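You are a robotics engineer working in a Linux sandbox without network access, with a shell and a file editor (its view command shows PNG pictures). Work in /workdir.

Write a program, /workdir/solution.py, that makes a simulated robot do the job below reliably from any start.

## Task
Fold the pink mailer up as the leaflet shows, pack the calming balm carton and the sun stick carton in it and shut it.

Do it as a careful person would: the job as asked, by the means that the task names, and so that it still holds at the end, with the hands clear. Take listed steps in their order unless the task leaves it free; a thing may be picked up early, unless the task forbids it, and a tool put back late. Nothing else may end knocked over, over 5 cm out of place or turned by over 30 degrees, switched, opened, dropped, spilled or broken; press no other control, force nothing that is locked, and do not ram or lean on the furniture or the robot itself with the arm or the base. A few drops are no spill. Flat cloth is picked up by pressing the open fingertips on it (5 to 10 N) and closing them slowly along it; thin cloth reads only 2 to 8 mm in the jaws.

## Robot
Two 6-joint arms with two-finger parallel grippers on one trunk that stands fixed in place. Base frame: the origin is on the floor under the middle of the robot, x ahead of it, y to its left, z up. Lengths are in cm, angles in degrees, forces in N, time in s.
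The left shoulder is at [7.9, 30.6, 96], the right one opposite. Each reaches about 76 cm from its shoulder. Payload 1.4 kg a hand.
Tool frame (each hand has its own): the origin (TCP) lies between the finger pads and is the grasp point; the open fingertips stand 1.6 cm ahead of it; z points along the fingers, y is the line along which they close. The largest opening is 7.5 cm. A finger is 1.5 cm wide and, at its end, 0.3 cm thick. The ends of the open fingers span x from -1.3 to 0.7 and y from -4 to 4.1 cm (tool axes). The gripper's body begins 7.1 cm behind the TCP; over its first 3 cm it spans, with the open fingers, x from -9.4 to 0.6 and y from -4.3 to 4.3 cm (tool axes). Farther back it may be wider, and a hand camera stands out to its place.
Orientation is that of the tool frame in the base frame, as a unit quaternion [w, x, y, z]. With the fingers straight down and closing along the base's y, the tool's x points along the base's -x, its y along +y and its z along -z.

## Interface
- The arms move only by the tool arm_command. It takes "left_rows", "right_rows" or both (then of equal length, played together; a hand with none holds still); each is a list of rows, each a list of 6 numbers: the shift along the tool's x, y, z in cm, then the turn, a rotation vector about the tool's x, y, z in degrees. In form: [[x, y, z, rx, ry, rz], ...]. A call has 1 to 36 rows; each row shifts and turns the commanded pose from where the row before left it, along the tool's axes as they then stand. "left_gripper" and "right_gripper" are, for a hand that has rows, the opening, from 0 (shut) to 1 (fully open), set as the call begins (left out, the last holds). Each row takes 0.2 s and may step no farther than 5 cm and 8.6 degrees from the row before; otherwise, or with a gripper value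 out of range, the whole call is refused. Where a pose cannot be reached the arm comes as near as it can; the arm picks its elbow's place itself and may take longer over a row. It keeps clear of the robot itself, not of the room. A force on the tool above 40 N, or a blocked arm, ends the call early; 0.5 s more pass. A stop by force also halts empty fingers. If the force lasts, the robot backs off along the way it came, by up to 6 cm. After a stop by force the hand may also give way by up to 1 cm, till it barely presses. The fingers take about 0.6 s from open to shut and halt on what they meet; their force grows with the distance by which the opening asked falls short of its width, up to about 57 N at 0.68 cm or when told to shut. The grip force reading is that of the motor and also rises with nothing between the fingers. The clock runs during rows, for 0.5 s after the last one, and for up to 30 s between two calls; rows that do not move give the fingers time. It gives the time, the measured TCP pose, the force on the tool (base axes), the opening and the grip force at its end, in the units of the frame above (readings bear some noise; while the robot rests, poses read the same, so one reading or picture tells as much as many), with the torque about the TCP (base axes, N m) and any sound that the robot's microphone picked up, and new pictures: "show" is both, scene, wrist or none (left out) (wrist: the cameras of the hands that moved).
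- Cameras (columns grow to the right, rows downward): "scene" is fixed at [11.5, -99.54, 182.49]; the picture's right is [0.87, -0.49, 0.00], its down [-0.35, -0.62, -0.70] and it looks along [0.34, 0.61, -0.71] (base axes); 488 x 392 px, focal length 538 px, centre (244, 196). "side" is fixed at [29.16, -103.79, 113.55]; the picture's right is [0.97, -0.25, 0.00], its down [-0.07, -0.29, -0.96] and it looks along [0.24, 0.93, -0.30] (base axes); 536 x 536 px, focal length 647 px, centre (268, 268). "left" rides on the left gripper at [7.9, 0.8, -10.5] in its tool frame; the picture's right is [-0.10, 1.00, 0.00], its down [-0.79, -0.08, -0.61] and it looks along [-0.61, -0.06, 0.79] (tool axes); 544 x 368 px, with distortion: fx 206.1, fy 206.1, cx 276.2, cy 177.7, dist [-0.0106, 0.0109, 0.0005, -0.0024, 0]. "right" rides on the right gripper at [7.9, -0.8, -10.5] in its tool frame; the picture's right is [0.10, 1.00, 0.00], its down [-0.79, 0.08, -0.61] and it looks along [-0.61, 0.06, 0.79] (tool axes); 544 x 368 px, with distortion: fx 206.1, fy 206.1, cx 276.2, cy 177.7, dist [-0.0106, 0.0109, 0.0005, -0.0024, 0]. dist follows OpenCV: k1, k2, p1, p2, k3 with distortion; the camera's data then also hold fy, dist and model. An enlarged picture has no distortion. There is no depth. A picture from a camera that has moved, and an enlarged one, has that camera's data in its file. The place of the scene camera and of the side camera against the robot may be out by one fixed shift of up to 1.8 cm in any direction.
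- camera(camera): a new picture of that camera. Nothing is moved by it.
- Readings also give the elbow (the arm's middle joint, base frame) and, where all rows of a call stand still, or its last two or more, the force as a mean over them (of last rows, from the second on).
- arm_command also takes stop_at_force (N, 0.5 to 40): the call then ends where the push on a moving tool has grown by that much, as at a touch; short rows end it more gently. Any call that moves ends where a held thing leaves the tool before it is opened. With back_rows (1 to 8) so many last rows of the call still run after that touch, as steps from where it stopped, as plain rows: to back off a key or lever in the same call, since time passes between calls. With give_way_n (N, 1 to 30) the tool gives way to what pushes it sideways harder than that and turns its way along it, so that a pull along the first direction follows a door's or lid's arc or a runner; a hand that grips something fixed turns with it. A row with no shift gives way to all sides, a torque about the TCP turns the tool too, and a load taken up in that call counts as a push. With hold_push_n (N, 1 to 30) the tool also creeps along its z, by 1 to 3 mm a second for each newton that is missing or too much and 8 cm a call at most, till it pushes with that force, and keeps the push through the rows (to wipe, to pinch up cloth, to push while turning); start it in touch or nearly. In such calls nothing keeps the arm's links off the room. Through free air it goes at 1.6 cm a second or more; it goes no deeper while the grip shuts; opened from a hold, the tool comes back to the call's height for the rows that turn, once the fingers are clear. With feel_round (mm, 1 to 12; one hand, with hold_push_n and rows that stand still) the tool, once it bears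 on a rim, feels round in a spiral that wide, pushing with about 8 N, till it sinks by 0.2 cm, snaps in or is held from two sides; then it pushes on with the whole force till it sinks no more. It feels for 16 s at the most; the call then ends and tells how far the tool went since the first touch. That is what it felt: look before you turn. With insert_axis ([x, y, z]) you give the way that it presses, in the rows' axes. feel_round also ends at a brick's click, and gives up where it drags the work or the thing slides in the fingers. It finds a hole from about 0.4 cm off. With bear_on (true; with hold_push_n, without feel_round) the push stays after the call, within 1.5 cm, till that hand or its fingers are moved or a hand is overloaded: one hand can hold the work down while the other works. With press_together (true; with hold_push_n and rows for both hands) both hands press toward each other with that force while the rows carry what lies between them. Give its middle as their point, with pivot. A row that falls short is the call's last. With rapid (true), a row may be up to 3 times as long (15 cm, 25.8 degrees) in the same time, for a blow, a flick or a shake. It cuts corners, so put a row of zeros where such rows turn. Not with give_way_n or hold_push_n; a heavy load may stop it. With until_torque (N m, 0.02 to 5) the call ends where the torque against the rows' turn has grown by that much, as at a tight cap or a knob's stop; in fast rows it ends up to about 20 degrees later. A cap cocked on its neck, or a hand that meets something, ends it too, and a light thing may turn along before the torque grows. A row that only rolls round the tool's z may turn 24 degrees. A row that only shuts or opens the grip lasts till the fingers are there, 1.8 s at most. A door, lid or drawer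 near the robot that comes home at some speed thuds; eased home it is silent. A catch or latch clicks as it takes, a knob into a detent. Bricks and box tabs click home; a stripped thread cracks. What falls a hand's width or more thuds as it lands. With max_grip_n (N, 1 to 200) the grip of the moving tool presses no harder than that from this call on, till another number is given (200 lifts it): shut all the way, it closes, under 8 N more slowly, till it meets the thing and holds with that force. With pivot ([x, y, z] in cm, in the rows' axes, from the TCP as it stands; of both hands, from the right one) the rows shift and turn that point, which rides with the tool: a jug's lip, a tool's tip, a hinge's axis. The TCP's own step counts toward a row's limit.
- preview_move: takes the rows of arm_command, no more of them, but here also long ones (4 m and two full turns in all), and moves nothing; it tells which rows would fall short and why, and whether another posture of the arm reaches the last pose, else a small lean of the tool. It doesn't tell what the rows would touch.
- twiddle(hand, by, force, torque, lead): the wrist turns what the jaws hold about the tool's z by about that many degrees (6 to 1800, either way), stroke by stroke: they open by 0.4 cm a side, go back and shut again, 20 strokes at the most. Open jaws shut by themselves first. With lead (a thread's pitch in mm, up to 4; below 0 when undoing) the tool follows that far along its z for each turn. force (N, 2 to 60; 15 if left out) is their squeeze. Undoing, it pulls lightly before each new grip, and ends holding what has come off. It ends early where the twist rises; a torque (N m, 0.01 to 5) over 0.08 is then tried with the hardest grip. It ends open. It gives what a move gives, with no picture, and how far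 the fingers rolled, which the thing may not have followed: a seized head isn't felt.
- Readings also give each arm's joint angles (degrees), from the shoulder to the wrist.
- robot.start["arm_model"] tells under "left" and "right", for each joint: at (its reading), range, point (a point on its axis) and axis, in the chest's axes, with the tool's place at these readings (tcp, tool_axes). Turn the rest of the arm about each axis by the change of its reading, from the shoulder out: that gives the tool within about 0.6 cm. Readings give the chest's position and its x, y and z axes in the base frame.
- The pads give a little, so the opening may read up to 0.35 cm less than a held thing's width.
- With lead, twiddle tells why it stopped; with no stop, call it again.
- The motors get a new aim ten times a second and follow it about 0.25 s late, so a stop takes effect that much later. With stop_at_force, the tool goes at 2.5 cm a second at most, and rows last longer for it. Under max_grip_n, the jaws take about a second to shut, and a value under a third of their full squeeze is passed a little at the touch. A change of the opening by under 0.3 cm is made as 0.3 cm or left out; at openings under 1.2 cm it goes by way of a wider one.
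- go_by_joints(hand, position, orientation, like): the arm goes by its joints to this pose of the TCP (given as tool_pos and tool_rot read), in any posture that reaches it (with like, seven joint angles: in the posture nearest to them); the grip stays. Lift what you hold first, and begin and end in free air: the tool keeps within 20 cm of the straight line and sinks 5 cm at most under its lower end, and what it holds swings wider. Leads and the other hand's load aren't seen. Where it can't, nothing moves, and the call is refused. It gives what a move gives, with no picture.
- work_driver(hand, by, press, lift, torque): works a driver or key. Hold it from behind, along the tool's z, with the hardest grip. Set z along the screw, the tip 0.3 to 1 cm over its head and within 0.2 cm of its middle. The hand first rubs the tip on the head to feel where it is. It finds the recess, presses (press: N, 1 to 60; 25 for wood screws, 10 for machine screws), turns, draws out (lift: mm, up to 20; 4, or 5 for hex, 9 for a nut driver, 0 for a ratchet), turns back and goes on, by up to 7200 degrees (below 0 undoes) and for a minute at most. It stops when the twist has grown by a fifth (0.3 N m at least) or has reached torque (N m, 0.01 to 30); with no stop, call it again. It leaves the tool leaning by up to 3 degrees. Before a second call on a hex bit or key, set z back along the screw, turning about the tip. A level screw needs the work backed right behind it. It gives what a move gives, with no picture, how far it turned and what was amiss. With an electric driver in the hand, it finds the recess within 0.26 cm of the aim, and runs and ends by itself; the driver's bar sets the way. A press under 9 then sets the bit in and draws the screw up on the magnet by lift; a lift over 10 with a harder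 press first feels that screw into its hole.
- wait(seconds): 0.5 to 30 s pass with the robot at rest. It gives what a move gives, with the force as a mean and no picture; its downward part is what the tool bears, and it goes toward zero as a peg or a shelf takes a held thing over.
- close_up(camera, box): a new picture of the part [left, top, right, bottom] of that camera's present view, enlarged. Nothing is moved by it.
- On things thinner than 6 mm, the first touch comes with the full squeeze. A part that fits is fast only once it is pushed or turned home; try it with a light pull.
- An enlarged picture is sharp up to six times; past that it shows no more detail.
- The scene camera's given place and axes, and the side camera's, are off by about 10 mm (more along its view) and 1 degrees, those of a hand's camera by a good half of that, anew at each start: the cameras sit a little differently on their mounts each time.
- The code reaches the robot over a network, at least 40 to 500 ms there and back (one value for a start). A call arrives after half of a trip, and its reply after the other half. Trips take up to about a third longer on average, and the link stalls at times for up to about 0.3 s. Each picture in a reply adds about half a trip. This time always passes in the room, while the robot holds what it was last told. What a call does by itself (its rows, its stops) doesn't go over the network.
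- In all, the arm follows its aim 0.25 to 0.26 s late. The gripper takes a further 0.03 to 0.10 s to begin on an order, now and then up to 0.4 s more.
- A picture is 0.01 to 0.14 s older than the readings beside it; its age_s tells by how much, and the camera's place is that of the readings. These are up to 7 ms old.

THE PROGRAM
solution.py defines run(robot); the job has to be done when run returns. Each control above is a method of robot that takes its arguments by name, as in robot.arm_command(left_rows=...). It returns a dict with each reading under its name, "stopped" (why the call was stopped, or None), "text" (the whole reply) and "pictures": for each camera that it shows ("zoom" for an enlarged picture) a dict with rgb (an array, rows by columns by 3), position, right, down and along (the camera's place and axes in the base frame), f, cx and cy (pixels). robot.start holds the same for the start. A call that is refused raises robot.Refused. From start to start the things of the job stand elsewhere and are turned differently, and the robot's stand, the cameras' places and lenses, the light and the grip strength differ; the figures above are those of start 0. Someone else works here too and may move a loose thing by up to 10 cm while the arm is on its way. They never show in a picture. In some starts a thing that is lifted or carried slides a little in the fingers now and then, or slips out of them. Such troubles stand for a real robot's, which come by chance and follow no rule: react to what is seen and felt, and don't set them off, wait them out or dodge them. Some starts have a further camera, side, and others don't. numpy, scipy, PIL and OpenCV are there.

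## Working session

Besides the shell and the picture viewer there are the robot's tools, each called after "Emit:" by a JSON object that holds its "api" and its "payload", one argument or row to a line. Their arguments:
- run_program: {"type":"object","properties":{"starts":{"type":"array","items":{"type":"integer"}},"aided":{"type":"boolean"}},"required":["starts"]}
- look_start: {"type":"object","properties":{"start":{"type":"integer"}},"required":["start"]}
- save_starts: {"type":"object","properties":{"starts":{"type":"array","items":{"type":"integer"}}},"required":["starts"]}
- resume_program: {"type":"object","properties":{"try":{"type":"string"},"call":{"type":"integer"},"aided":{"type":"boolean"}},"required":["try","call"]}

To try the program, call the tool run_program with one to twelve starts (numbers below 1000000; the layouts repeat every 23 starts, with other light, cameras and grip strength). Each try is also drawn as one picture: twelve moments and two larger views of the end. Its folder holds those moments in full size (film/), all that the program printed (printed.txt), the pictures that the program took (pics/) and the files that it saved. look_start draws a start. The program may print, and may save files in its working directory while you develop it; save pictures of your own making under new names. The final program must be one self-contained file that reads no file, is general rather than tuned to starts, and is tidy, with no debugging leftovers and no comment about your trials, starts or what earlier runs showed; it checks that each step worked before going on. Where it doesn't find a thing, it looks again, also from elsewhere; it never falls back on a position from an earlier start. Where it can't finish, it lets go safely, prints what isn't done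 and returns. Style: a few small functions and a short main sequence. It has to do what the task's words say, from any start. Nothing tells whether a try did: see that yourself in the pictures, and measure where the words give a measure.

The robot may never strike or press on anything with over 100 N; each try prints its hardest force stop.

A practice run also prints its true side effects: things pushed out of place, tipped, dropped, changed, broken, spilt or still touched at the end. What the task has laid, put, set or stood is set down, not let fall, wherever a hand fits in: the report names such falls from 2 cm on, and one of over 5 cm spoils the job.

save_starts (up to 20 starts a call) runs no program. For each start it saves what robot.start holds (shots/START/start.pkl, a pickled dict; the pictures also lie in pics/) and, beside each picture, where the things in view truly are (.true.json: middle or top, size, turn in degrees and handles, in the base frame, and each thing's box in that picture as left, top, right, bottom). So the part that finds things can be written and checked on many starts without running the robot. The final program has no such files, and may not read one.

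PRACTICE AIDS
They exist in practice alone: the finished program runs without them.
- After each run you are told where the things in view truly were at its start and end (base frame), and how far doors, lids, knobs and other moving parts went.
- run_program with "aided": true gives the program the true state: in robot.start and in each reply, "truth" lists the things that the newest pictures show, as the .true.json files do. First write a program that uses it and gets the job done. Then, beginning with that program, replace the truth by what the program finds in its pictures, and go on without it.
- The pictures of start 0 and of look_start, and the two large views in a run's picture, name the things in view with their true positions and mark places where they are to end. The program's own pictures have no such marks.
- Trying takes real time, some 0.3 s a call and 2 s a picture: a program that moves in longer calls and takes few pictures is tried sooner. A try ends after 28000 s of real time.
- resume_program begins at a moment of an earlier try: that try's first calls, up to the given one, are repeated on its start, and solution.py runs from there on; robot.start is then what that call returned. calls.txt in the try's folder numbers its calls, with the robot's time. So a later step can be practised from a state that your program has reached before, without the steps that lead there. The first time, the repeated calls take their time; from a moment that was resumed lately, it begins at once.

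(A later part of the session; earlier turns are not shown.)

View /workdir/m0.png

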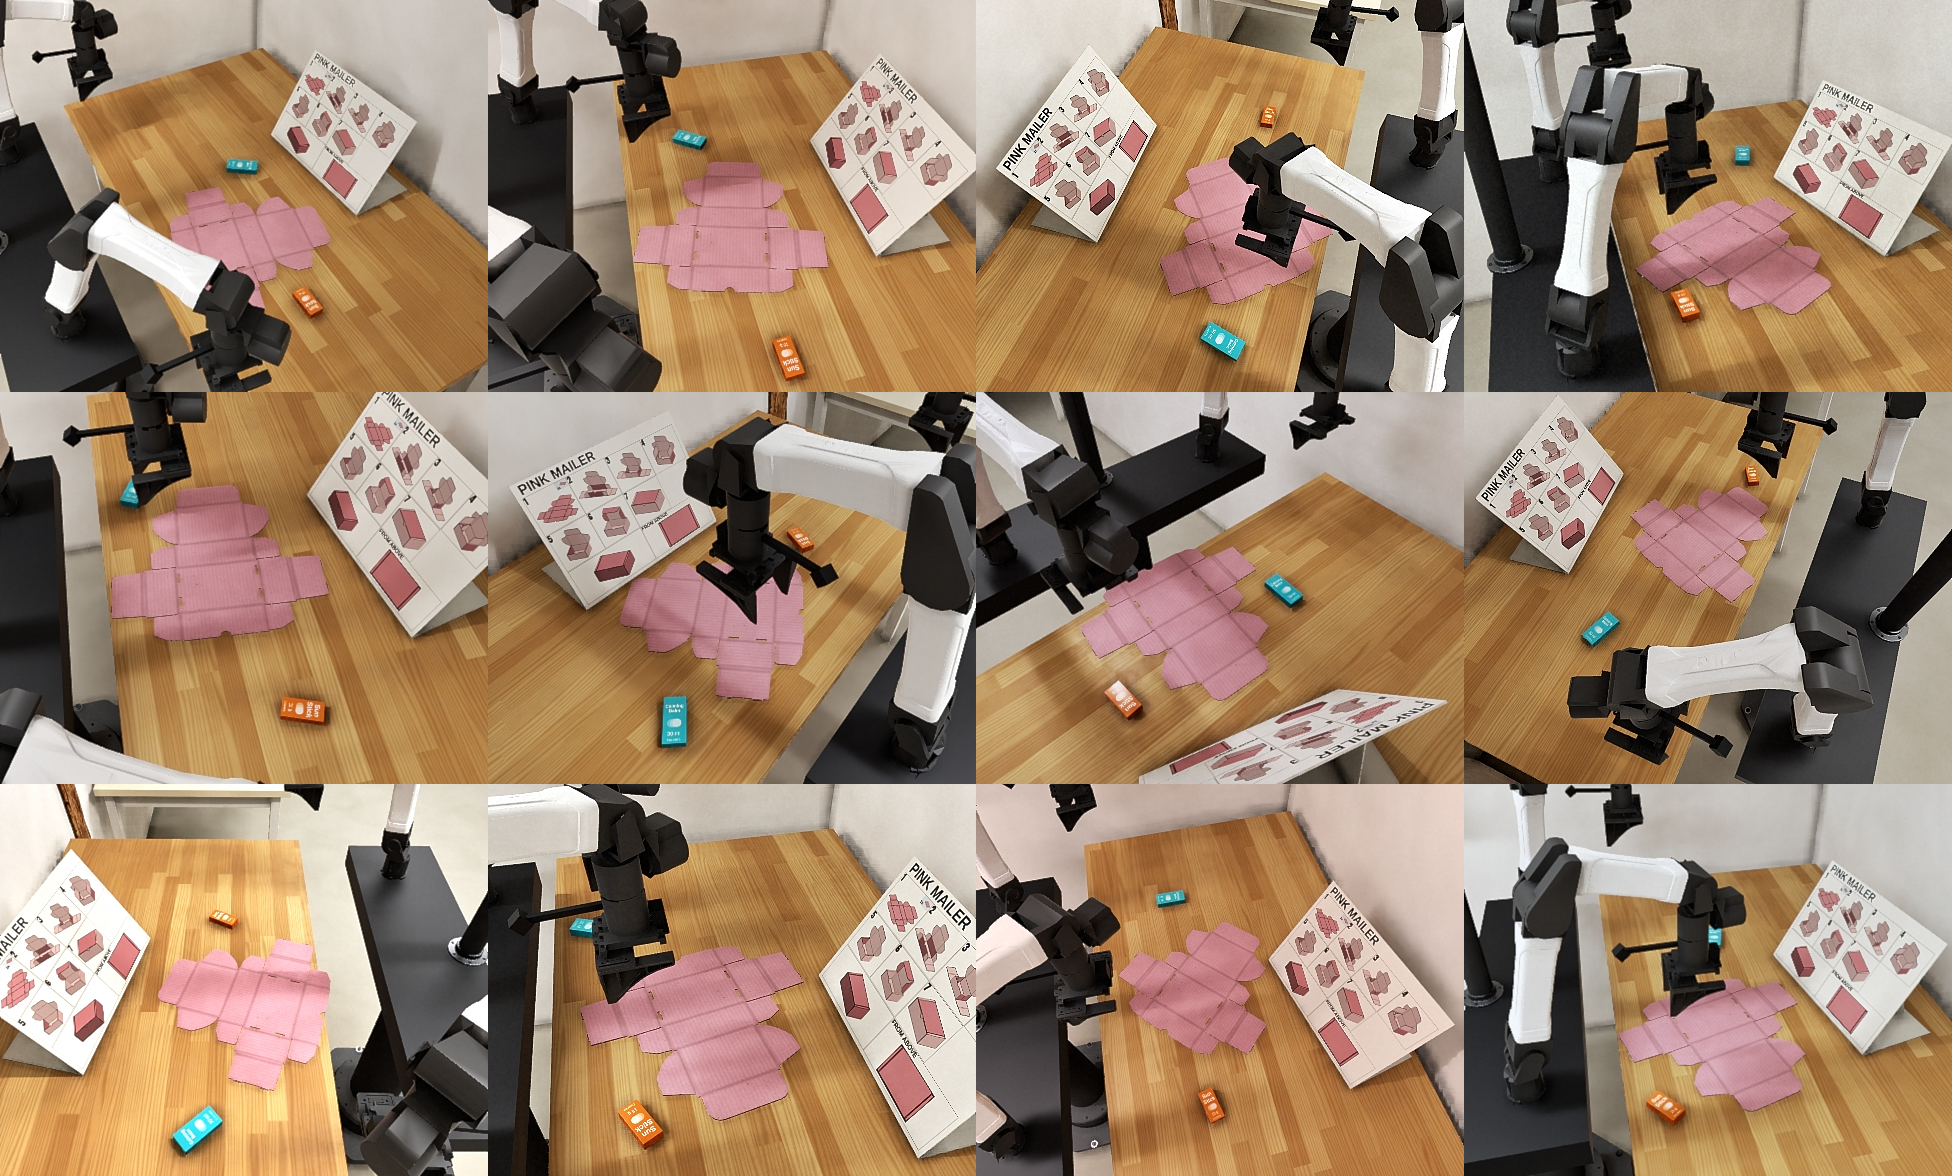

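View /workdir/m1.png

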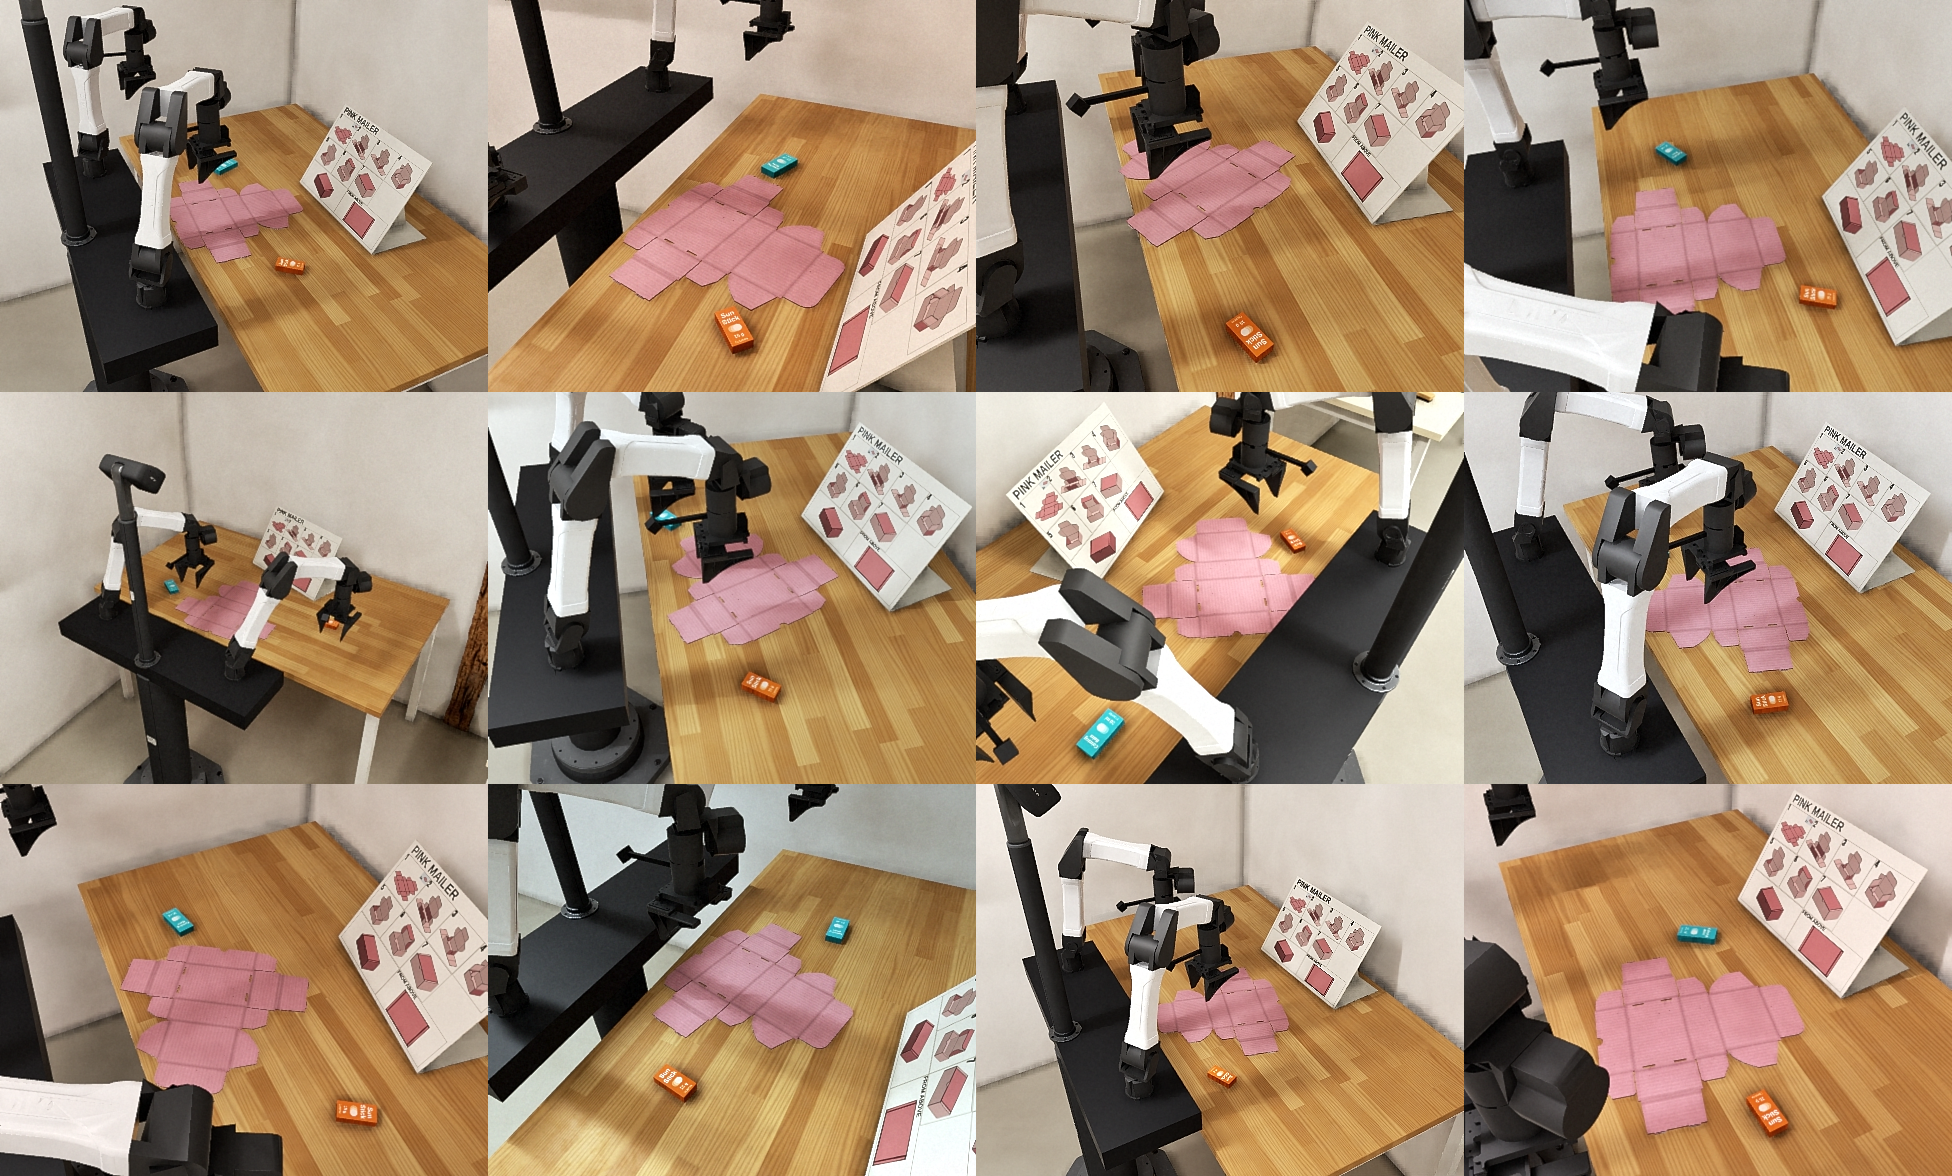

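```bash
cd /workdir; python3 -c "
import json,pickle,glob,numpy as np
from collections import defaultdict
D=defaultdict(list)
for i in range(23):
    th={}
    for f in glob.glob(f'shots/{i}/pics/*.true.json'):
        for t in json.load(open(f))['things']: th[t['name']]=t
    m=th['pink mailer']; a=np.radians(m['yaw']); R=np.array([[np.cos(a),-np.sin(a),0],[np.sin(a),np.cos(a),0],[0,0,1]]); c=np.array(m['centre']); c[2]=74
    for n,t in th.items():
        if 'pivot' in t:
            D[n].append(np.r_[(np.array(t['centre'])-c)@R,(np.array(t['pivot'])-c)@R,np.array(t['axis'])@R,t['shut_open'],t['now'],(np.array(t.get('handles',[c])[0])-c)@R])
np.set_printoptions(precision=2,suppress=True,linewidth=200)
for n,v in D.items():
    v=np.array(v); print(n[12:].ljust(20),len(v),v.mean(0), v.std(0).max().round(2))
"
cat > solution.py <<'E'
import numpy as np, pickle
def run(robot):
    print(robot.start.keys())
    print(robot.start.get('truth'))
    r=robot.close_up(camera='scene',box=[320,45,488,260])
    r=robot.close_up(camera='scene',box=[140,150,345,300])
    r=robot.close_up(camera='scene',box=[345,50,430,135])
    r=robot.close_up(camera='scene',box=[400,90,485,175])
    r=robot.close_up(camera='scene',box=[322,110,407,195])
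    r=robot.close_up(camera='scene',box=[360,150,445,235])
    print(r['text'])
    print({k:v for k,v in r['pictures']['zoom'].items() if k!='rgb'}, r['pictures']['zoom']['rgb'].shape)
    r=robot.camera(camera='side')
E
```

```text
right inner wall     14 [18.91  0.02  0.1  15.81  0.02  0.1   0.   -1.    0.   90.    0.    0.   21.22  0.02  0.1 ] 0.12
right wall top       17 [15.47  0.01  0.1  15.12  0.01  0.1   0.   -1.    0.   90.    0.    0.    0.    0.    0.  ] 0.09
right front ear      16 [11.   -8.67  0.1   8.48 -8.87  0.1   0.   -1.    0.   90.    0.    0.   12.94 -8.28  0.1 ] 0.08
right outer wall     17 [11.99 -0.    0.1   8.83  0.    0.1  -0.   -1.    0.   90.    0.    0.    0.    0.    0.  ] 0.06
left lid wing        13 [-10.06  17.45   0.1   -7.74  17.26   0.1    0.     1.     0.    90.     0.     0.   -12.32  18.61   0.1 ] 0.09
left back ear        17 [-11.01   8.66   0.1   -8.5    8.85   0.1    0.     1.     0.    90.     0.     0.   -12.94   8.27   0.1 ] 0.07
left inner wall      15 [-18.92  -0.01   0.1  -15.82  -0.01   0.1   -0.     1.     0.    90.     0.     0.   -21.25  -0.04   0.1 ] 0.11
left wall top        13 [-15.5   -0.02   0.1  -15.15  -0.01   0.1   -0.     1.     0.    90.     0.     0.     0.     0.     0.  ] 0.09
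left outer wall      15 [-12.01   0.01   0.1   -8.83  -0.     0.1    0.     1.     0.    90.     0.     0.     0.     0.     0.  ] 0.07
lid                  15 [-0.   17.44  0.1  -0.01 11.95  0.1   1.   -0.    0.   90.    0.    0.    0.    0.    0.  ] 0.1
back wall            19 [-0.01  8.82  0.1  -0.03  5.63  0.1   1.   -0.    0.   90.    0.    0.    0.    0.    0.  ] 0.05
tuck flap            13 [-0.03 25.7   0.1  -0.04 22.91  0.1   1.   -0.    0.   90.    0.    0.   -0.06 27.72  0.1 ] 0.15
left front ear       15 [-11.    -8.67   0.1   -8.47  -8.87   0.1   -0.     1.     0.    90.     0.     0.   -12.94  -8.29   0.1 ] 0.08
right lid wing       14 [10.02 17.48  0.1   7.68 17.26  0.1  -0.   -1.    0.   90.    0.    0.   12.29 18.62  0.1 ] 0.1
front wall           17 [-0.02 -8.77  0.1  -0.   -5.66  0.1  -1.    0.    0.   90.    0.    0.    0.    0.    0.  ] 0.05
right back ear       17 [10.97  8.65  0.1   8.47  8.88  0.1  -0.   -1.    0.   90.    0.    0.   12.92  8.27  0.1 ] 0.09
```

Emit:
{"api": "run_program", "payload": {
  "starts": [1],
  "aided": true
}}

```text
start 1: the program ran to its end; ended at 1 s after 7 calls; force stops 0; side effects: none; picture: runs/003_start1/film.png
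truly, at the start (base frame, cm): pink mailer middle [50.6, -15.2, 74.1], turned -16.0 degrees; calming balm carton middle [47.9, 23.8, 74.9], turned -126.0 degrees; pink mailer inside top [50.7, -14.8, 74.3], turned -16.0 degrees; sun stick carton middle [54.6, -43.5, 74.9], turned -178.0 degrees; pink mailer left lid wing middle [45.6, 4.3, 74.1], turned to 0.0 degrees (shut 90.0, open 0.0); pink mailer left back ear middle [42.3, -3.9, 74.1], turned to 0.0 degrees (shut 90.0, open 0.0); pink mailer left inner wall middle [32.4, -10.1, 74.1], turned to 0.0 degrees (shut 90.0, open 0.0); pink mailer left wall top middle [35.7, -11.0, 74.1], turned to 0.0 degrees (shut 90.0, open 0.0); pink mailer left outer wall middle [39.0, -12.0, 74.1], turned to -0.0 degrees (shut 90.0, open 0.0); pink mailer lid middle [55.3, 1.6, 74.1], turned to -0.0 degrees (shut 90.0, open 0.0); pink mailer back wall middle [53.0, -6.7, 74.1], turned to -0.0 degrees (shut 90.0, open 0.0); pink mailer tuck flap middle [57.5, 9.6, 74.1], turned to -0.0 degrees (shut 90.0, open 0.0); pink mailer left front ear middle [37.7, -20.6, 74.1], turned to -0.0 degrees (shut 90.0, open 0.0); pink mailer right lid wing middle [65.0, -1.1, 74.1], turned to 0.0 degrees (shut 90.0, open 0.0); pink mailer front wall middle [48.2, -23.6, 74.1], turned to 0.0 degrees (shut 90.0, open 0.0); pink mailer right back ear middle [63.5, -9.8, 74.1], turned to 0.0 degrees (shut 90.0, open 0.0)
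truly, at the end (base frame, cm): pink mailer middle [50.6, -15.2, 74.1], turned -16.0 degrees; calming balm carton middle [47.9, 23.8, 74.9], turned -126.0 degrees; pink mailer inside top [50.7, -14.8, 74.3], turned -16.0 degrees; sun stick carton middle [54.6, -43.5, 74.9], turned -178.0 degrees; pink mailer left lid wing middle [45.6, 4.3, 74.1], turned to 0.0 degrees (shut 90.0, open 0.0); pink mailer left back ear middle [42.3, -3.9, 74.1], turned to 0.0 degrees (shut 90.0, open 0.0); pink mailer left inner wall middle [32.4, -10.1, 74.1], turned to 0.0 degrees (shut 90.0, open 0.0); pink mailer left wall top middle [35.7, -11.0, 74.1], turned to 0.0 degrees (shut 90.0, open 0.0); pink mailer left outer wall middle [39.0, -12.0, 74.1], turned to -0.0 degrees (shut 90.0, open 0.0); pink mailer lid middle [55.3, 1.6, 74.1], turned to -0.0 degrees (shut 90.0, open 0.0); pink mailer back wall middle [53.0, -6.7, 74.1], turned to -0.0 degrees (shut 90.0, open 0.0); pink mailer tuck flap middle [57.5, 9.6, 74.1], turned to -0.0 degrees (shut 90.0, open 0.0); pink mailer left front ear middle [37.7, -20.6, 74.1], turned to -0.0 degrees (shut 90.0, open 0.0); pink mailer right lid wing middle [65.0, -1.1, 74.1], turned to 0.0 degrees (shut 90.0, open 0.0); pink mailer front wall middle [48.2, -23.6, 74.1], turned to 0.0 degrees (shut 90.0, open 0.0); pink mailer right back ear middle [63.5, -9.8, 74.1], turned to 0.0 degrees (shut 90.0, open 0.0)
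truly, parts that move: pink mailer left lid wing turns from 90 (shut) to 0 (open) degrees: 0 at the start, 0 to 0 on the way, 0 at the end; pink mailer left back ear turns from 90 (shut) to 0 (open) degrees: 0 at the start, 0 to 0 on the way, 0 at the end; pink mailer left inner wall turns from 90 (shut) to 0 (open) degrees: 0 at the start, 0 to 0 on the way, 0 at the end; pink mailer left wall top turns from 90 (shut) to 0 (open) degrees: 0 at the start, 0 to 0 on the way, 0 at the end; pink mailer left outer wall turns from 90 (shut) to 0 (open) degrees: -0 at the start, -0 to -0 on the way, -0 at the end; pink mailer lid turns from 90 (shut) to 0 (open) degrees: -0 at the start, -0 to -0 on the way, -0 at the end; pink mailer back wall turns from 90 (shut) to 0 (open) degrees: -0 at the start, -0 to -0 on the way, -0 at the end; pink mailer tuck flap turns from 90 (shut) to 0 (open) degrees: -0 at the start, -0 to -0 on the way, -0 at the end
0.0]}, {'name': 'pink mailer left back ear', 'centre': [42.3, -3.9, 74.1], 'handles': [[40.4, -3.8, 74.1]], 'moves': 'turns', 'axis': [0.27, 0.96, 0.0], 'pivot': [44.8, -4.4, 74.1], 'now': 0.0, 'shut_open': [90.0, 0.0]}, {'name': 'pink mailer left inner wall', 'centre': [32.4, -10.1, 74.1], 'handles': [[30.1, -9.5, 74.1]], 'moves': 'turns', 'axis': [0.27, 0.96, 0.0], 'pivot': [35.4, -10.9, 74.1], 'now': 0.0, 'shut_open': [90.0, 0.0]}, {'name': 'pink mailer left wall top', 'centre': [35.7, -11.0, 74.1], 'moves': 'turns', 'axis': [0.27, 0.96, 0.0], 'pivot': [36.0, -11.1, 74.1], 'now': 0.0, 'shut_open': [90.0, 0.0]}, {'name': 'pink mailer left outer wall', 'centre': [39.0, -12.0, 74.1], 'moves': 'turns', 'axis': [0.27, 0.96, 0.0], 'pivot': [42.1, -12.8, 74.1], 'now': -0.0, 'shut_open': [90.0, 0.0]}, {'name': 'pink mailer lid', 'centre':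 [55.3, 1.6, 74.1], 'moves': 'turns', 'axis': [0.96, -0.27, 0.0], 'pivot': [53.8, -3.7, 74.1], 'now': -0.0, 'shut_open': [90.0, 0.0]}, {'name': 'pink mailer back wall', 'centre': [53.0, -6.7, 74.1], 'moves': 'turns', 'axis': [0.96, -0.27, 0.0], 'pivot': [52.1, -9.8, 74.1], 'now': -0.0, 'shut_open': [90.0, 0.0]}, {'name': 'pink mailer tuck flap', 'centre': [57.5, 9.6, 74.1], 'handles': [[58.1, 11.5, 74.1]], 'moves': 'turns', 'axis': [0.96, -0.27, 0.0], 'pivot': [56.8, 6.9, 74.1], 'now': -0.0, 'shut_open': [90.0, 0.0]}, {'name': 'pink mailer left front ear', 'centre': [37.7, -20.6, 74.1], 'handles': [[35.9, -19.7, 74.1]], 'moves': 'turns', 'axis': [0.27, 0.96, 0.0], 'pivot': [40.0, -21.5, 74.1], 'now': -0.0, 'shut_open': [90.0, 0.0]}, {'name': 'pink mailer right lid wing', 'centre': [65.0, -1.1, 74.1], 'handles': [[67.5, -0.6, 74.1]], 'moves': 'turns', 'axis': [-0.27, -0.96, 0.0], 'pivot': [62.7, -0.6, 74.1], 'now': 0.0, 'shut_open': [90.0, 0.0]}, {'name': 'pink mailer front wall', 'centre': [48.2, -23.6, 74.1], 'moves': 'turns', 'axis': [-0.96, 0.27, 0.0], 'pivot': [49.1, -20.6, 74.1], 'now': 0.0, 'shut_open': [90.0, 0.0]}, {'name': 'pink mailer right back ear', 'centre': [63.5, -9.8, 74.1], 'handles': [[65.3, -10.7, 74.1]], 'moves': 'turns', 'axis': [-0.27, -0.96, 0.0], 'pivot': [61.2, -8.9, 74.1], 'now': 0.0, 'shut_open': [90.0, 0.0]}]
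4.61 times; it has an f, cx and cy of its own
{'position': array([ 36.04, -74.55, 157.58]), 'right': array([ 0.9703, -0.2419,  0.    ]), 'down': array([-0.1816, -0.7287, -0.6604]), 'along': array([ 0.1597,  0.6407, -0.751 ]), 'f': 1968.8, 'cx': -487.0, 'cy': 212.1, 'age_s': 0.069} (392, 488, 3)
```

```bash
cd /workdir; ls -R runs | head -40; cat runs/003_start1/calls.txt; python3 -c "
import cv2,numpy as np,glob
f=sorted(glob.glob('runs/003_start1/pics/*zoom*.png')); print(f)
ims=[cv2.imread(x) for x in f]; print([i.shape for i in ims])
H=max(i.shape[0] for i in ims); W=max(i.shape[1] for i in ims)
ims=[cv2.copyMakeBorder(i,0,H-i.shape[0],0,W-i.shape[1],0) for i in ims]
cv2.imwrite('m0.png',np.vstack([np.hstack(ims[:3]),np.hstack(ims[3:])]))
"
```

```text
runs:
003_start1

runs/003_start1:
calls.txt
film
film.png
pics
printed.txt
solution.py

runs/003_start1/film:
00_0s.png
01_0s.png
02_0s.png
03_0s.png
04_0s.png
05_0s.png
06_1s.png
07_1s.png
08_1s.png
09_1s.png
10_1s.png
11_1s.png

runs/003_start1/pics:
000_left.json
000_left.png
000_right.json
000_right.png
000_scene.json
000_scene.png
000_side.json
000_side.png
001_zoom.json
001_zoom.png
002_zoom.json
002_zoom.png
003_zoom.json
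003_zoom.png
1 0.1 s close_up
2 0.3 s close_up
3 0.5 s close_up
4 0.7 s close_up
5 0.9 s close_up
6 1.0 s close_up
7 1.2 s camera
['runs/003_start1/pics/001_zoom.png', 'runs/003_start1/pics/002_zoom.png', 'runs/003_start1/pics/003_zoom.png', 'runs/003_start1/pics/004_zoom.png', 'runs/003_start1/pics/005_zoom.png', 'runs/003_start1/pics/006_zoom.png']
[(392, 488, 3), (392, 488, 3), (392, 488, 3), (392, 488, 3), (392, 488, 3), (392, 488, 3)]
```

View /workdir/m0.png

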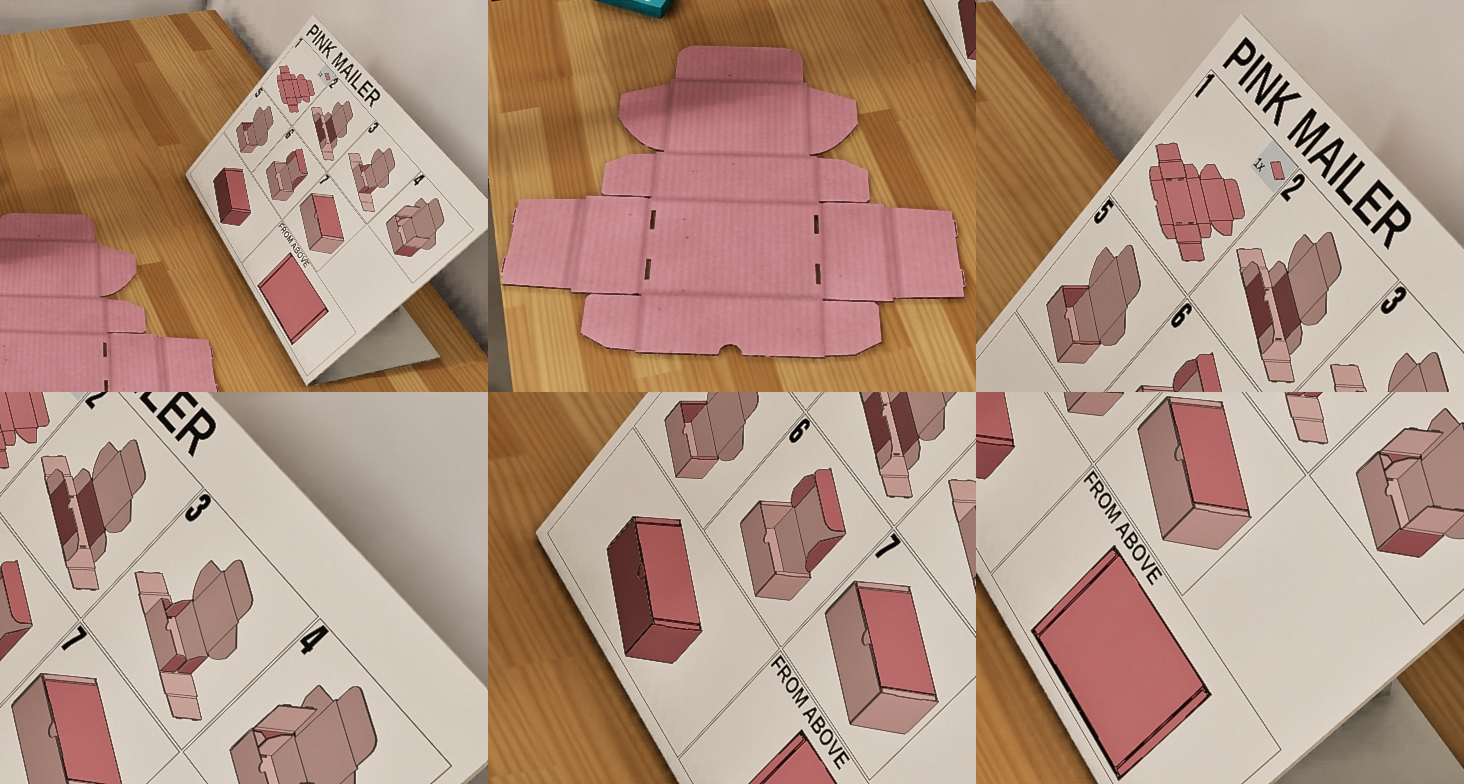

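```bash
cd /workdir; mkdir -p dev; python3 -m pip list 2>/dev/null | head -30; which gcc g++ cc; cat > dev/base0.py <<'E'
import numpy as np, pickle, cv2, time
from scipy.spatial.transform import Rotation as Rot
np.set_printoptions(precision=2, suppress=True, linewidth=200)
A=np.array
def q2R(q): return Rot.from_quat([q[1],q[2],q[3],q[0]]).as_matrix()
def rv(v): return Rot.from_rotvec(np.radians(v)).as_matrix()
def vr(R): return np.degrees(Rot.from_matrix(R).as_rotvec())
def Rz(a): return rv([0,0,a])
def Rx(a): return rv([a,0,0])
def Ry(a): return rv([0,a,0])
DOWN=np.diag([-1.,1,-1])
LOG=[]
class Bot:
    def __init__(s,robot):
        s.r=robot; s.last=robot.start; s.cmd={h:s.meas(h) for h in('left','right')}
    def meas(s,h): return A(s.last[h+'_tool_pos'],float),q2R(s.last[h+'_tool_rot'])
    def rows(s,h,way,step=3.,turn=6.):
        p,R=s.cmd[h]; out=[]
        for p1,R1 in way:
            p1=A(p1,float); w=vr(R.T@R1); n=max(1,int(np.ceil(max(np.linalg.norm(p1-p)/step,np.linalg.norm(w)/turn)-1e-6)))
            d=(p1-p)/n
            for i in range(n):
                out.append(list(map(float,np.r_[R.T@d,w/n]))); R=R@rv(w/n); p=p+d
        s.cmd[h]=(p,R)
        return out
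    def go(s,left=None,right=None,step=3.,turn=6.,grip={},show=None,tag='',**kw):
        rows={h:s.rows(h,w,step,turn) for h,w in(('left',left),('right',right)) if w is not None}
        n=max(map(len,rows.values()))
        for h in rows: rows[h]+=[[0.]*6]*(n-len(rows[h]))
        for i in range(0,n,36):
            a={h+'_rows':r[i:i+36] for h,r in rows.items()}
            a.update({h+'_gripper':g for h,g in grip.items()})
            if show and i+36>=n: a['show']=show
            s.last=s.r.arm_command(**a,**kw)
            if s.last['stopped']: print('STOP',s.last['stopped']); break
        LOG.append((tag,dict(s.cmd),s.last))
        for h in rows:
            p,R=s.meas(h); print(tag,h,'t%.1f'%s.last['time'],'cmd',s.cmd[h][0],'err',p-s.cmd[h][0],vr(R@s.cmd[h][1].T),'F',s.last[h+'_ft_force'],'w',s.last[h+'_grip_width'])
        return s.last
def dump(): pickle.dump(LOG,open('log.pkl','wb'))
E
cat > dev/e1.py <<'E'
def run(robot):
    b=Bot(robot)
    b.go(left=[((36,16,90),DOWN)],right=[((36,-16,90),DOWN)],tag='a')
    for i in range(3): b.go(left=[b.cmd['left']],right=[b.cmd['right']],tag='still')
    for i in range(4): b.go(left=[((36+.3*(i+1),16,90),DOWN)],right=[((36,-16,90+.3*(i+1)),DOWN)],tag='small')
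    for i in range(4): b.go(left=[((37.2-.3*(i+1),16,90),DOWN)],right=[((36,-16,91.2-.3*(i+1)),DOWN)],tag='small')
    print(b.last['text'])
    b.go(left=[((36,12,90),DOWN)],right=[((36,-12,90),DOWN)],tag='b',show='both')
    r=robot.camera(camera='side'); LOG.append(('side',dict(b.cmd),r))
    b.go(left=[((36,12,90),Rz(-90)@DOWN)],right=[((36,-12,90),DOWN)],tag='b',show='both')
    r=robot.camera(camera='side'); LOG.append(('side',dict(b.cmd),r))
    b.go(left=[((36,12,90),Rz(90)@DOWN)],right=[((36,-12,90),DOWN)],tag='b',show='both',grip={'right':0})
    r=robot.camera(camera='side'); LOG.append(('side',dict(b.cmd),r))
    print(r['text'])
    dump()
E
cat dev/base0.py dev/e1.py > solution.py
```

```text
which: no gcc in (/usr/local/sbin:/usr/local/bin:/usr/sbin:/usr/bin:/sbin:/bin)
which: no g++ in (/usr/local/sbin:/usr/local/bin:/usr/sbin:/usr/bin:/sbin:/bin)
which: no cc in (/usr/local/sbin:/usr/local/bin:/usr/sbin:/usr/bin:/sbin:/bin)
```

Emit:
{"api": "run_program", "payload": {
  "starts": [21],
  "aided": true
}}

```text
start 21: the program ran to its end; ended at 27 s after 18 calls; force stops 0; side effects: none; picture: runs/004_start21/film.png
truly, at the start (base frame, cm): pink mailer middle [33.1, 8.2, 74.1], turned -102.0 degrees; calming balm carton middle [50.4, 34.7, 74.9], turned -177.0 degrees; pink mailer inside top [33.5, 8.1, 74.3], turned -102.0 degrees; sun stick carton middle [37.8, -24.7, 74.9], turned 82.0 degrees; pink mailer right wall top middle [29.8, -7.0, 74.1], turned to 0.0 degrees (shut 90.0, open 0.0); pink mailer right outer wall middle [30.6, -3.6, 74.1], turned to -0.0 degrees (shut 90.0, open 0.0); pink mailer right inner wall middle [29.1, -10.3, 74.1], turned to 0.0 degrees (shut 90.0, open 0.0); pink mailer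 right front ear middle [22.3, -0.7, 74.1], turned to -0.0 degrees (shut 90.0, open 0.0); pink mailer right back ear middle [39.2, -4.4, 74.1], turned to 0.0 degrees (shut 90.0, open 0.0); pink mailer front wall middle [24.6, 10.0, 74.1], turned to 0.0 degrees (shut 90.0, open 0.0); pink mailer back wall middle [41.7, 6.3, 74.1], turned to -0.0 degrees (shut 90.0, open 0.0); pink mailer right lid wing middle [48.1, -5.4, 74.1], turned to 0.0 degrees (shut 90.0, open 0.0); pink mailer lid middle [50.2, 4.4, 74.1], turned to -0.0 degrees (shut 90.0, open 0.0); pink mailer left front ear middle [27.0, 20.8, 74.1], turned to -0.0 degrees (shut 90.0, open 0.0); pink mailer left outer wall middle [35.7, 19.9, 74.1], turned to -0.0 degrees (shut 90.0, open 0.0); pink mailer left back ear middle [43.9, 17.1, 74.1], turned to 0.0 degrees (shut 90.0, open 0.0)
truly, at the end (base frame, cm): pink mailer middle [33.1, 8.2, 74.1], turned -102.0 degrees; calming balm carton middle [50.4, 34.7, 74.9], turned -177.0 degrees; pink mailer inside top [33.5, 8.1, 74.3], turned -102.0 degrees; sun stick carton middle [37.8, -24.7, 74.9], turned 82.0 degrees; pink mailer left outer wall middle [35.7, 19.9, 74.1], turned to -0.0 degrees (shut 90.0, open 0.0); pink mailer right inner wall middle [29.1, -10.3, 74.1], turned to 0.0 degrees (shut 90.0, open 0.0); pink mailer back wall middle [41.7, 6.3, 74.1], turned to -0.0 degrees (shut 90.0, open 0.0); pink mailer right wall top middle [29.8, -7.0, 74.1], turned to 0.0 degrees (shut 90.0, open 0.0); pink mailer right back ear middle [39.2, -4.4, 74.1], turned to 0.0 degrees (shut 90.0, open 0.0); pink mailer left back ear middle [43.9, 17.1, 74.1], turned to 0.0 degrees (shut 90.0, open 0.0); pink mailer right outer wall middle [30.6, -3.6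, 74.1], turned to -0.0 degrees (shut 90.0, open 0.0); pink mailer left wall top middle [36.4, 23.3, 74.1], turned to 0.0 degrees (shut 90.0, open 0.0); pink mailer front wall middle [24.6, 10.0, 74.1], turned to 0.0 degrees (shut 90.0, open 0.0); pink mailer left front ear middle [27.0, 20.8, 74.1], turned to -0.0 degrees (shut 90.0, open 0.0); pink mailer right lid wing middle [48.1, -5.4, 74.1], turned to 0.0 degrees (shut 90.0, open 0.0); pink mailer left inner wall middle [37.2, 26.6, 74.1], turned to 0.0 degrees (shut 90.0, open 0.0)
truly, parts that move: pink mailer right wall top turns from 90 (shut) to 0 (open) degrees: 0 at the start, 0 to 0 on the way, 0 at the end; pink mailer right outer wall turns from 90 (shut) to 0 (open) degrees: -0 at the start, -0 to -0 on the way, -0 at the end; pink mailer right inner wall turns from 90 (shut) to 0 (open) degrees: 0 at the start, 0 to 0 on the way, 0 at the end; pink mailer right front ear turns from 90 (shut) to 0 (open) degrees: -0 at the start, -0 to -0 on the way, -0 at the end; pink mailer right back ear turns from 90 (shut) to 0 (open) degrees: 0 at the start, 0 to 0 on the way, 0 at the end; pink mailer front wall turns from 90 (shut) to 0 (open) degrees: 0 at the start, 0 to 0 on the way, 0 at the end; pink mailer back wall turns from 90 (shut) to 0 (open) degrees: -0 at the start, -0 to -0 on the way, -0 at the end; pink mailer right lid wing turns from 90 (shut) to 0 (open) degrees: 0 at the start, 0 to 0 on the way, 0 at the end
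.9 cmd [37.2 16.  90. ] err [-0.07 -0.2   0.05] [-0.34 -0.23  0.  ] F [-1.9, 1.0, -0.6] w 7.5
small right t9.9 cmd [ 36.  -16.   91.2] err [-0.01  0.04 -0.28] [-0.34  0.11 -0.11] F [0.3, -0.2, 0.5] w 7.5
small left t10.9 cmd [36.9 16.  90. ] err [ 0.07 -0.25 -0.05] [-0.34 -0.11  0.  ] F [1.2, -0.3, -0.1] w 7.5
small right t10.9 cmd [ 36.  -16.   90.9] err [ 0.04  0.06 -0.01] [-0.34  0.   -0.23] F [0.4, -0.6, -0.6] w 7.5
small left t11.8 cmd [36.6 16.  90. ] err [-0.05 -0.21 -0.27] [-0.23  0.46 -0.23] F [0.5, -0.3, 0.7] w 7.5
small right t11.8 cmd [ 36.  -16.   90.6] err [0.06 0.04 0.15] [-0.23 -0.11 -0.23] F [0.4, -0.4, 1.2] w 7.5
small left t12.7 cmd [36.3 16.  90. ] err [-0.1  -0.06 -0.18] [-0.11  0.57 -0.11] F [0.0, -0.2, 0.2] w 7.5
small right t12.7 cmd [ 36.  -16.   90.3] err [-0.08 -0.03  0.17] [-0.34  0.11 -0.23] F [-0.5, 0.3, -1.3] w 7.5
small left t13.6 cmd [36. 16. 90.] err [-0.06  0.   -0.19] [-0.11  0.69 -0.11] F [0.7, -2.0, 0.7] w 7.5
small right t13.6 cmd [ 36. -16.  90.] err [-0.06  0.01  0.28] [-0.23 -0.11 -0.11] F [-0.4, 0.5, 0.3] w 7.5
time: 13.6
left_tool_pos: [35.94, 16.0, 89.81]
left_tool_rot: [-0.006, 0.001, 1.0, -0.001]
left_ft_force: [0.7, -2.0, 0.7]
left_moment: [-0.02, 0.01, -0.05]
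left_grip_width: 7.5
left_finger_force: 0.1
left_joint angles: [22.0, 24.3, 0.0, 93.8, 62.4, 89.7, 21.9]
left_elbow: [17.9, 25.19, 120.1]
right_tool_pos: [35.94, -15.99, 90.28]
right_tool_rot: [0.001, 0.001, 1.0, -0.002]
right_ft_force: [-0.4, 0.5, 0.3]
right_moment: [0.0, 0.0, 0.01]
right_grip_width: 7.5
right_finger_force: 0.0
right_joint angles: [22.3, 23.6, 0.0, 93.6, 62.8, 90.2, 22.4]
right_elbow: [17.6, -25.17, 120.2]
left joints allow a turn about the tool's z of: [150.0, -100.0]
right joints allow a turn about the tool's z of: [90.0, -150.0]
chest position: [0.01, -0.0, 96.01]
chest axes: [[1.0, 0.0, 0.0], [0.0, 1.0, 0.0], [0.0, 0.0, 1.0]]
b left t14.7 cmd [36. 12. 90.] err [-0.02 -0.08 -0.12] [-0.57 -0.23 -0.11] F [-1.0, 0.2, 1.4] w 7.5
b right t14.7 cmd [ 36. -12.  90.] err [ 0.18 -0.03 -0.07] [-0.   -0.34  0.11] F [-1.4, -1.2, -0.7] w 7.5
b left t19.0 cmd [36. 12. 90.] err [-0.04  0.18 -0.22] [0.4 0.4 0.4] F [-1.0, 1.5, -0.2] w 7.5
b right t19.0 cmd [ 36. -12.  90.] err [ 0.15 -0.04 -0.04] [-0.   -0.34  0.23] F [-0.3, 0.4, -0.1] w 7.5
b left t26.2 cmd [36. 12. 90.] err [ 0.03  0.18 -0.21] [ 0.    0.16 -0.16] F [2.3, 0.3, 0.4] w 7.5
b right t26.2 cmd [ 36. -12.  90.] err [ 0.14  0.01 -0.02] [-0.   -0.34 -0.23] F [-0.7, -0.3, -0.5] w 0.0
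taken
```

```bash
cd /workdir; ls runs/004_start21 runs/004_start21/pics | tr '\n' ' '; head -12 runs/004_start21/printed.txt; cat > dev/mont.py <<'E'
import cv2,numpy as np,sys,os
def mont(files,out,cols=3,scale=1.0,label=True):
    ims=[cv2.imread(x) if isinstance(x,str) else x for x in files]
    if scale!=1: ims=[cv2.resize(i,None,fx=scale,fy=scale,interpolation=cv2.INTER_AREA if scale<1 else cv2.INTER_CUBIC) for i in ims]
    for i,f in zip(ims,files):
        if isinstance(f,str) and label: cv2.putText(i,os.path.basename(f)[:-4],(3,14),0,.5,(0,255,255),1)
    H=max(i.shape[0] for i in ims); W=max(i.shape[1] for i in ims)
    ims=[cv2.copyMakeBorder(i,0,H-i.shape[0],0,W-i.shape[1],0) for i in ims]
    while len(ims)%cols: ims.append(ims[0]*0)
    cv2.imwrite(out,np.vstack([np.hstack(ims[i:i+cols]) for i in range(0,len(ims),cols)]))
if __name__=='__main__':
    mont(sys.argv[3:],'/workdir/m0.png',int(sys.argv[1]),float(sys.argv[2]))
E
cd runs/004_start21/pics; python3 /workdir/dev/mont.py 3 1 $(ls *.png | grep -v -e '^000' -e scene)
```

```text
runs/004_start21: calls.txt film film.png log.pkl pics printed.txt solution.py  runs/004_start21/pics: 000_left.json 000_left.png 000_right.json 000_right.png 000_scene.json 000_scene.png 000_side.json 000_side.png 015_left.json 015_left.png 015_right.json 015_right.png 015_scene.json 015_scene.png 016_side.json 016_side.png 017_left.json 017_left.png 017_right.json 017_right.png 017_scene.json 017_scene.png 018_side.json 018_side.png 019_left.json 019_left.png 019_right.json 019_right.png 019_scene.json 019_scene.png 020_side.json 020_side.png a left t3.6 cmd [36. 16. 90.] err [-0.31  0.12 -0.05] [-0.23 -0.11 -0.23] F [-3.0, 0.7, -0.7] w 7.5
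a right t3.6 cmd [ 36. -16.  90.] err [-0.1   0.01  0.14] [-0.34  0.   -0.23] F [-0.4, 0.1, 0.6] w 7.5
still left t4.6 cmd [36. 16. 90.] err [-0.28  0.12 -0.05] [-0.34 -0.11 -0.23] F [-1.4, 0.2, 0.2] w 7.5
still right t4.6 cmd [ 36. -16.  90.] err [-0.1   0.01  0.14] [-0.34  0.   -0.11] F [-0.6, -0.3, 0.7] w 7.5
still left t5.5 cmd [36. 16. 90.] err [-0.28  0.12 -0.05] [-0.34 -0.11 -0.23] F [-1.2, 0.4, -0.3] w 7.5
still right t5.5 cmd [ 36. -16.  90.] err [-0.1   0.01  0.14] [-0.34  0.   -0.11] F [-0.6, -1.1, 0.8] w 7.5
still left t6.4 cmd [36. 16. 90.] err [-0.28  0.12 -0.04] [-0.34 -0.11 -0.23] F [0.0, 0.5, 0.2] w 7.5
still right t6.4 cmd [ 36. -16.  90.] err [-0.1   0.01  0.14] [-0.34  0.   -0.11] F [0.6, 0.3, 1.1] w 7.5
small left t7.3 cmd [36.3 16.  90. ] err [-0.13  0.06  0.01] [-0.57 -0.    0.  ] F [-0.7, 0.1, -0.6] w 7.5
small right t7.3 cmd [ 36.  -16.   90.3] err [-0.12 -0.05 -0.09] [-0.34  0.   -0.23] F [-0.3, -1.0, -1.2] w 7.5
small left t8.2 cmd [36.6 16.  90. ] err [-0.08 -0.09 -0.08] [-0.46 -0.23 -0.11] F [-0.9, 0.8, -0.7] w 7.5
small right t8.2 cmd [ 36.  -16.   90.6] err [-0.06  0.01 -0.17] [-0.34 -0.   -0.11] F [-1.0, -0.3, -0.5] w 7.5
```

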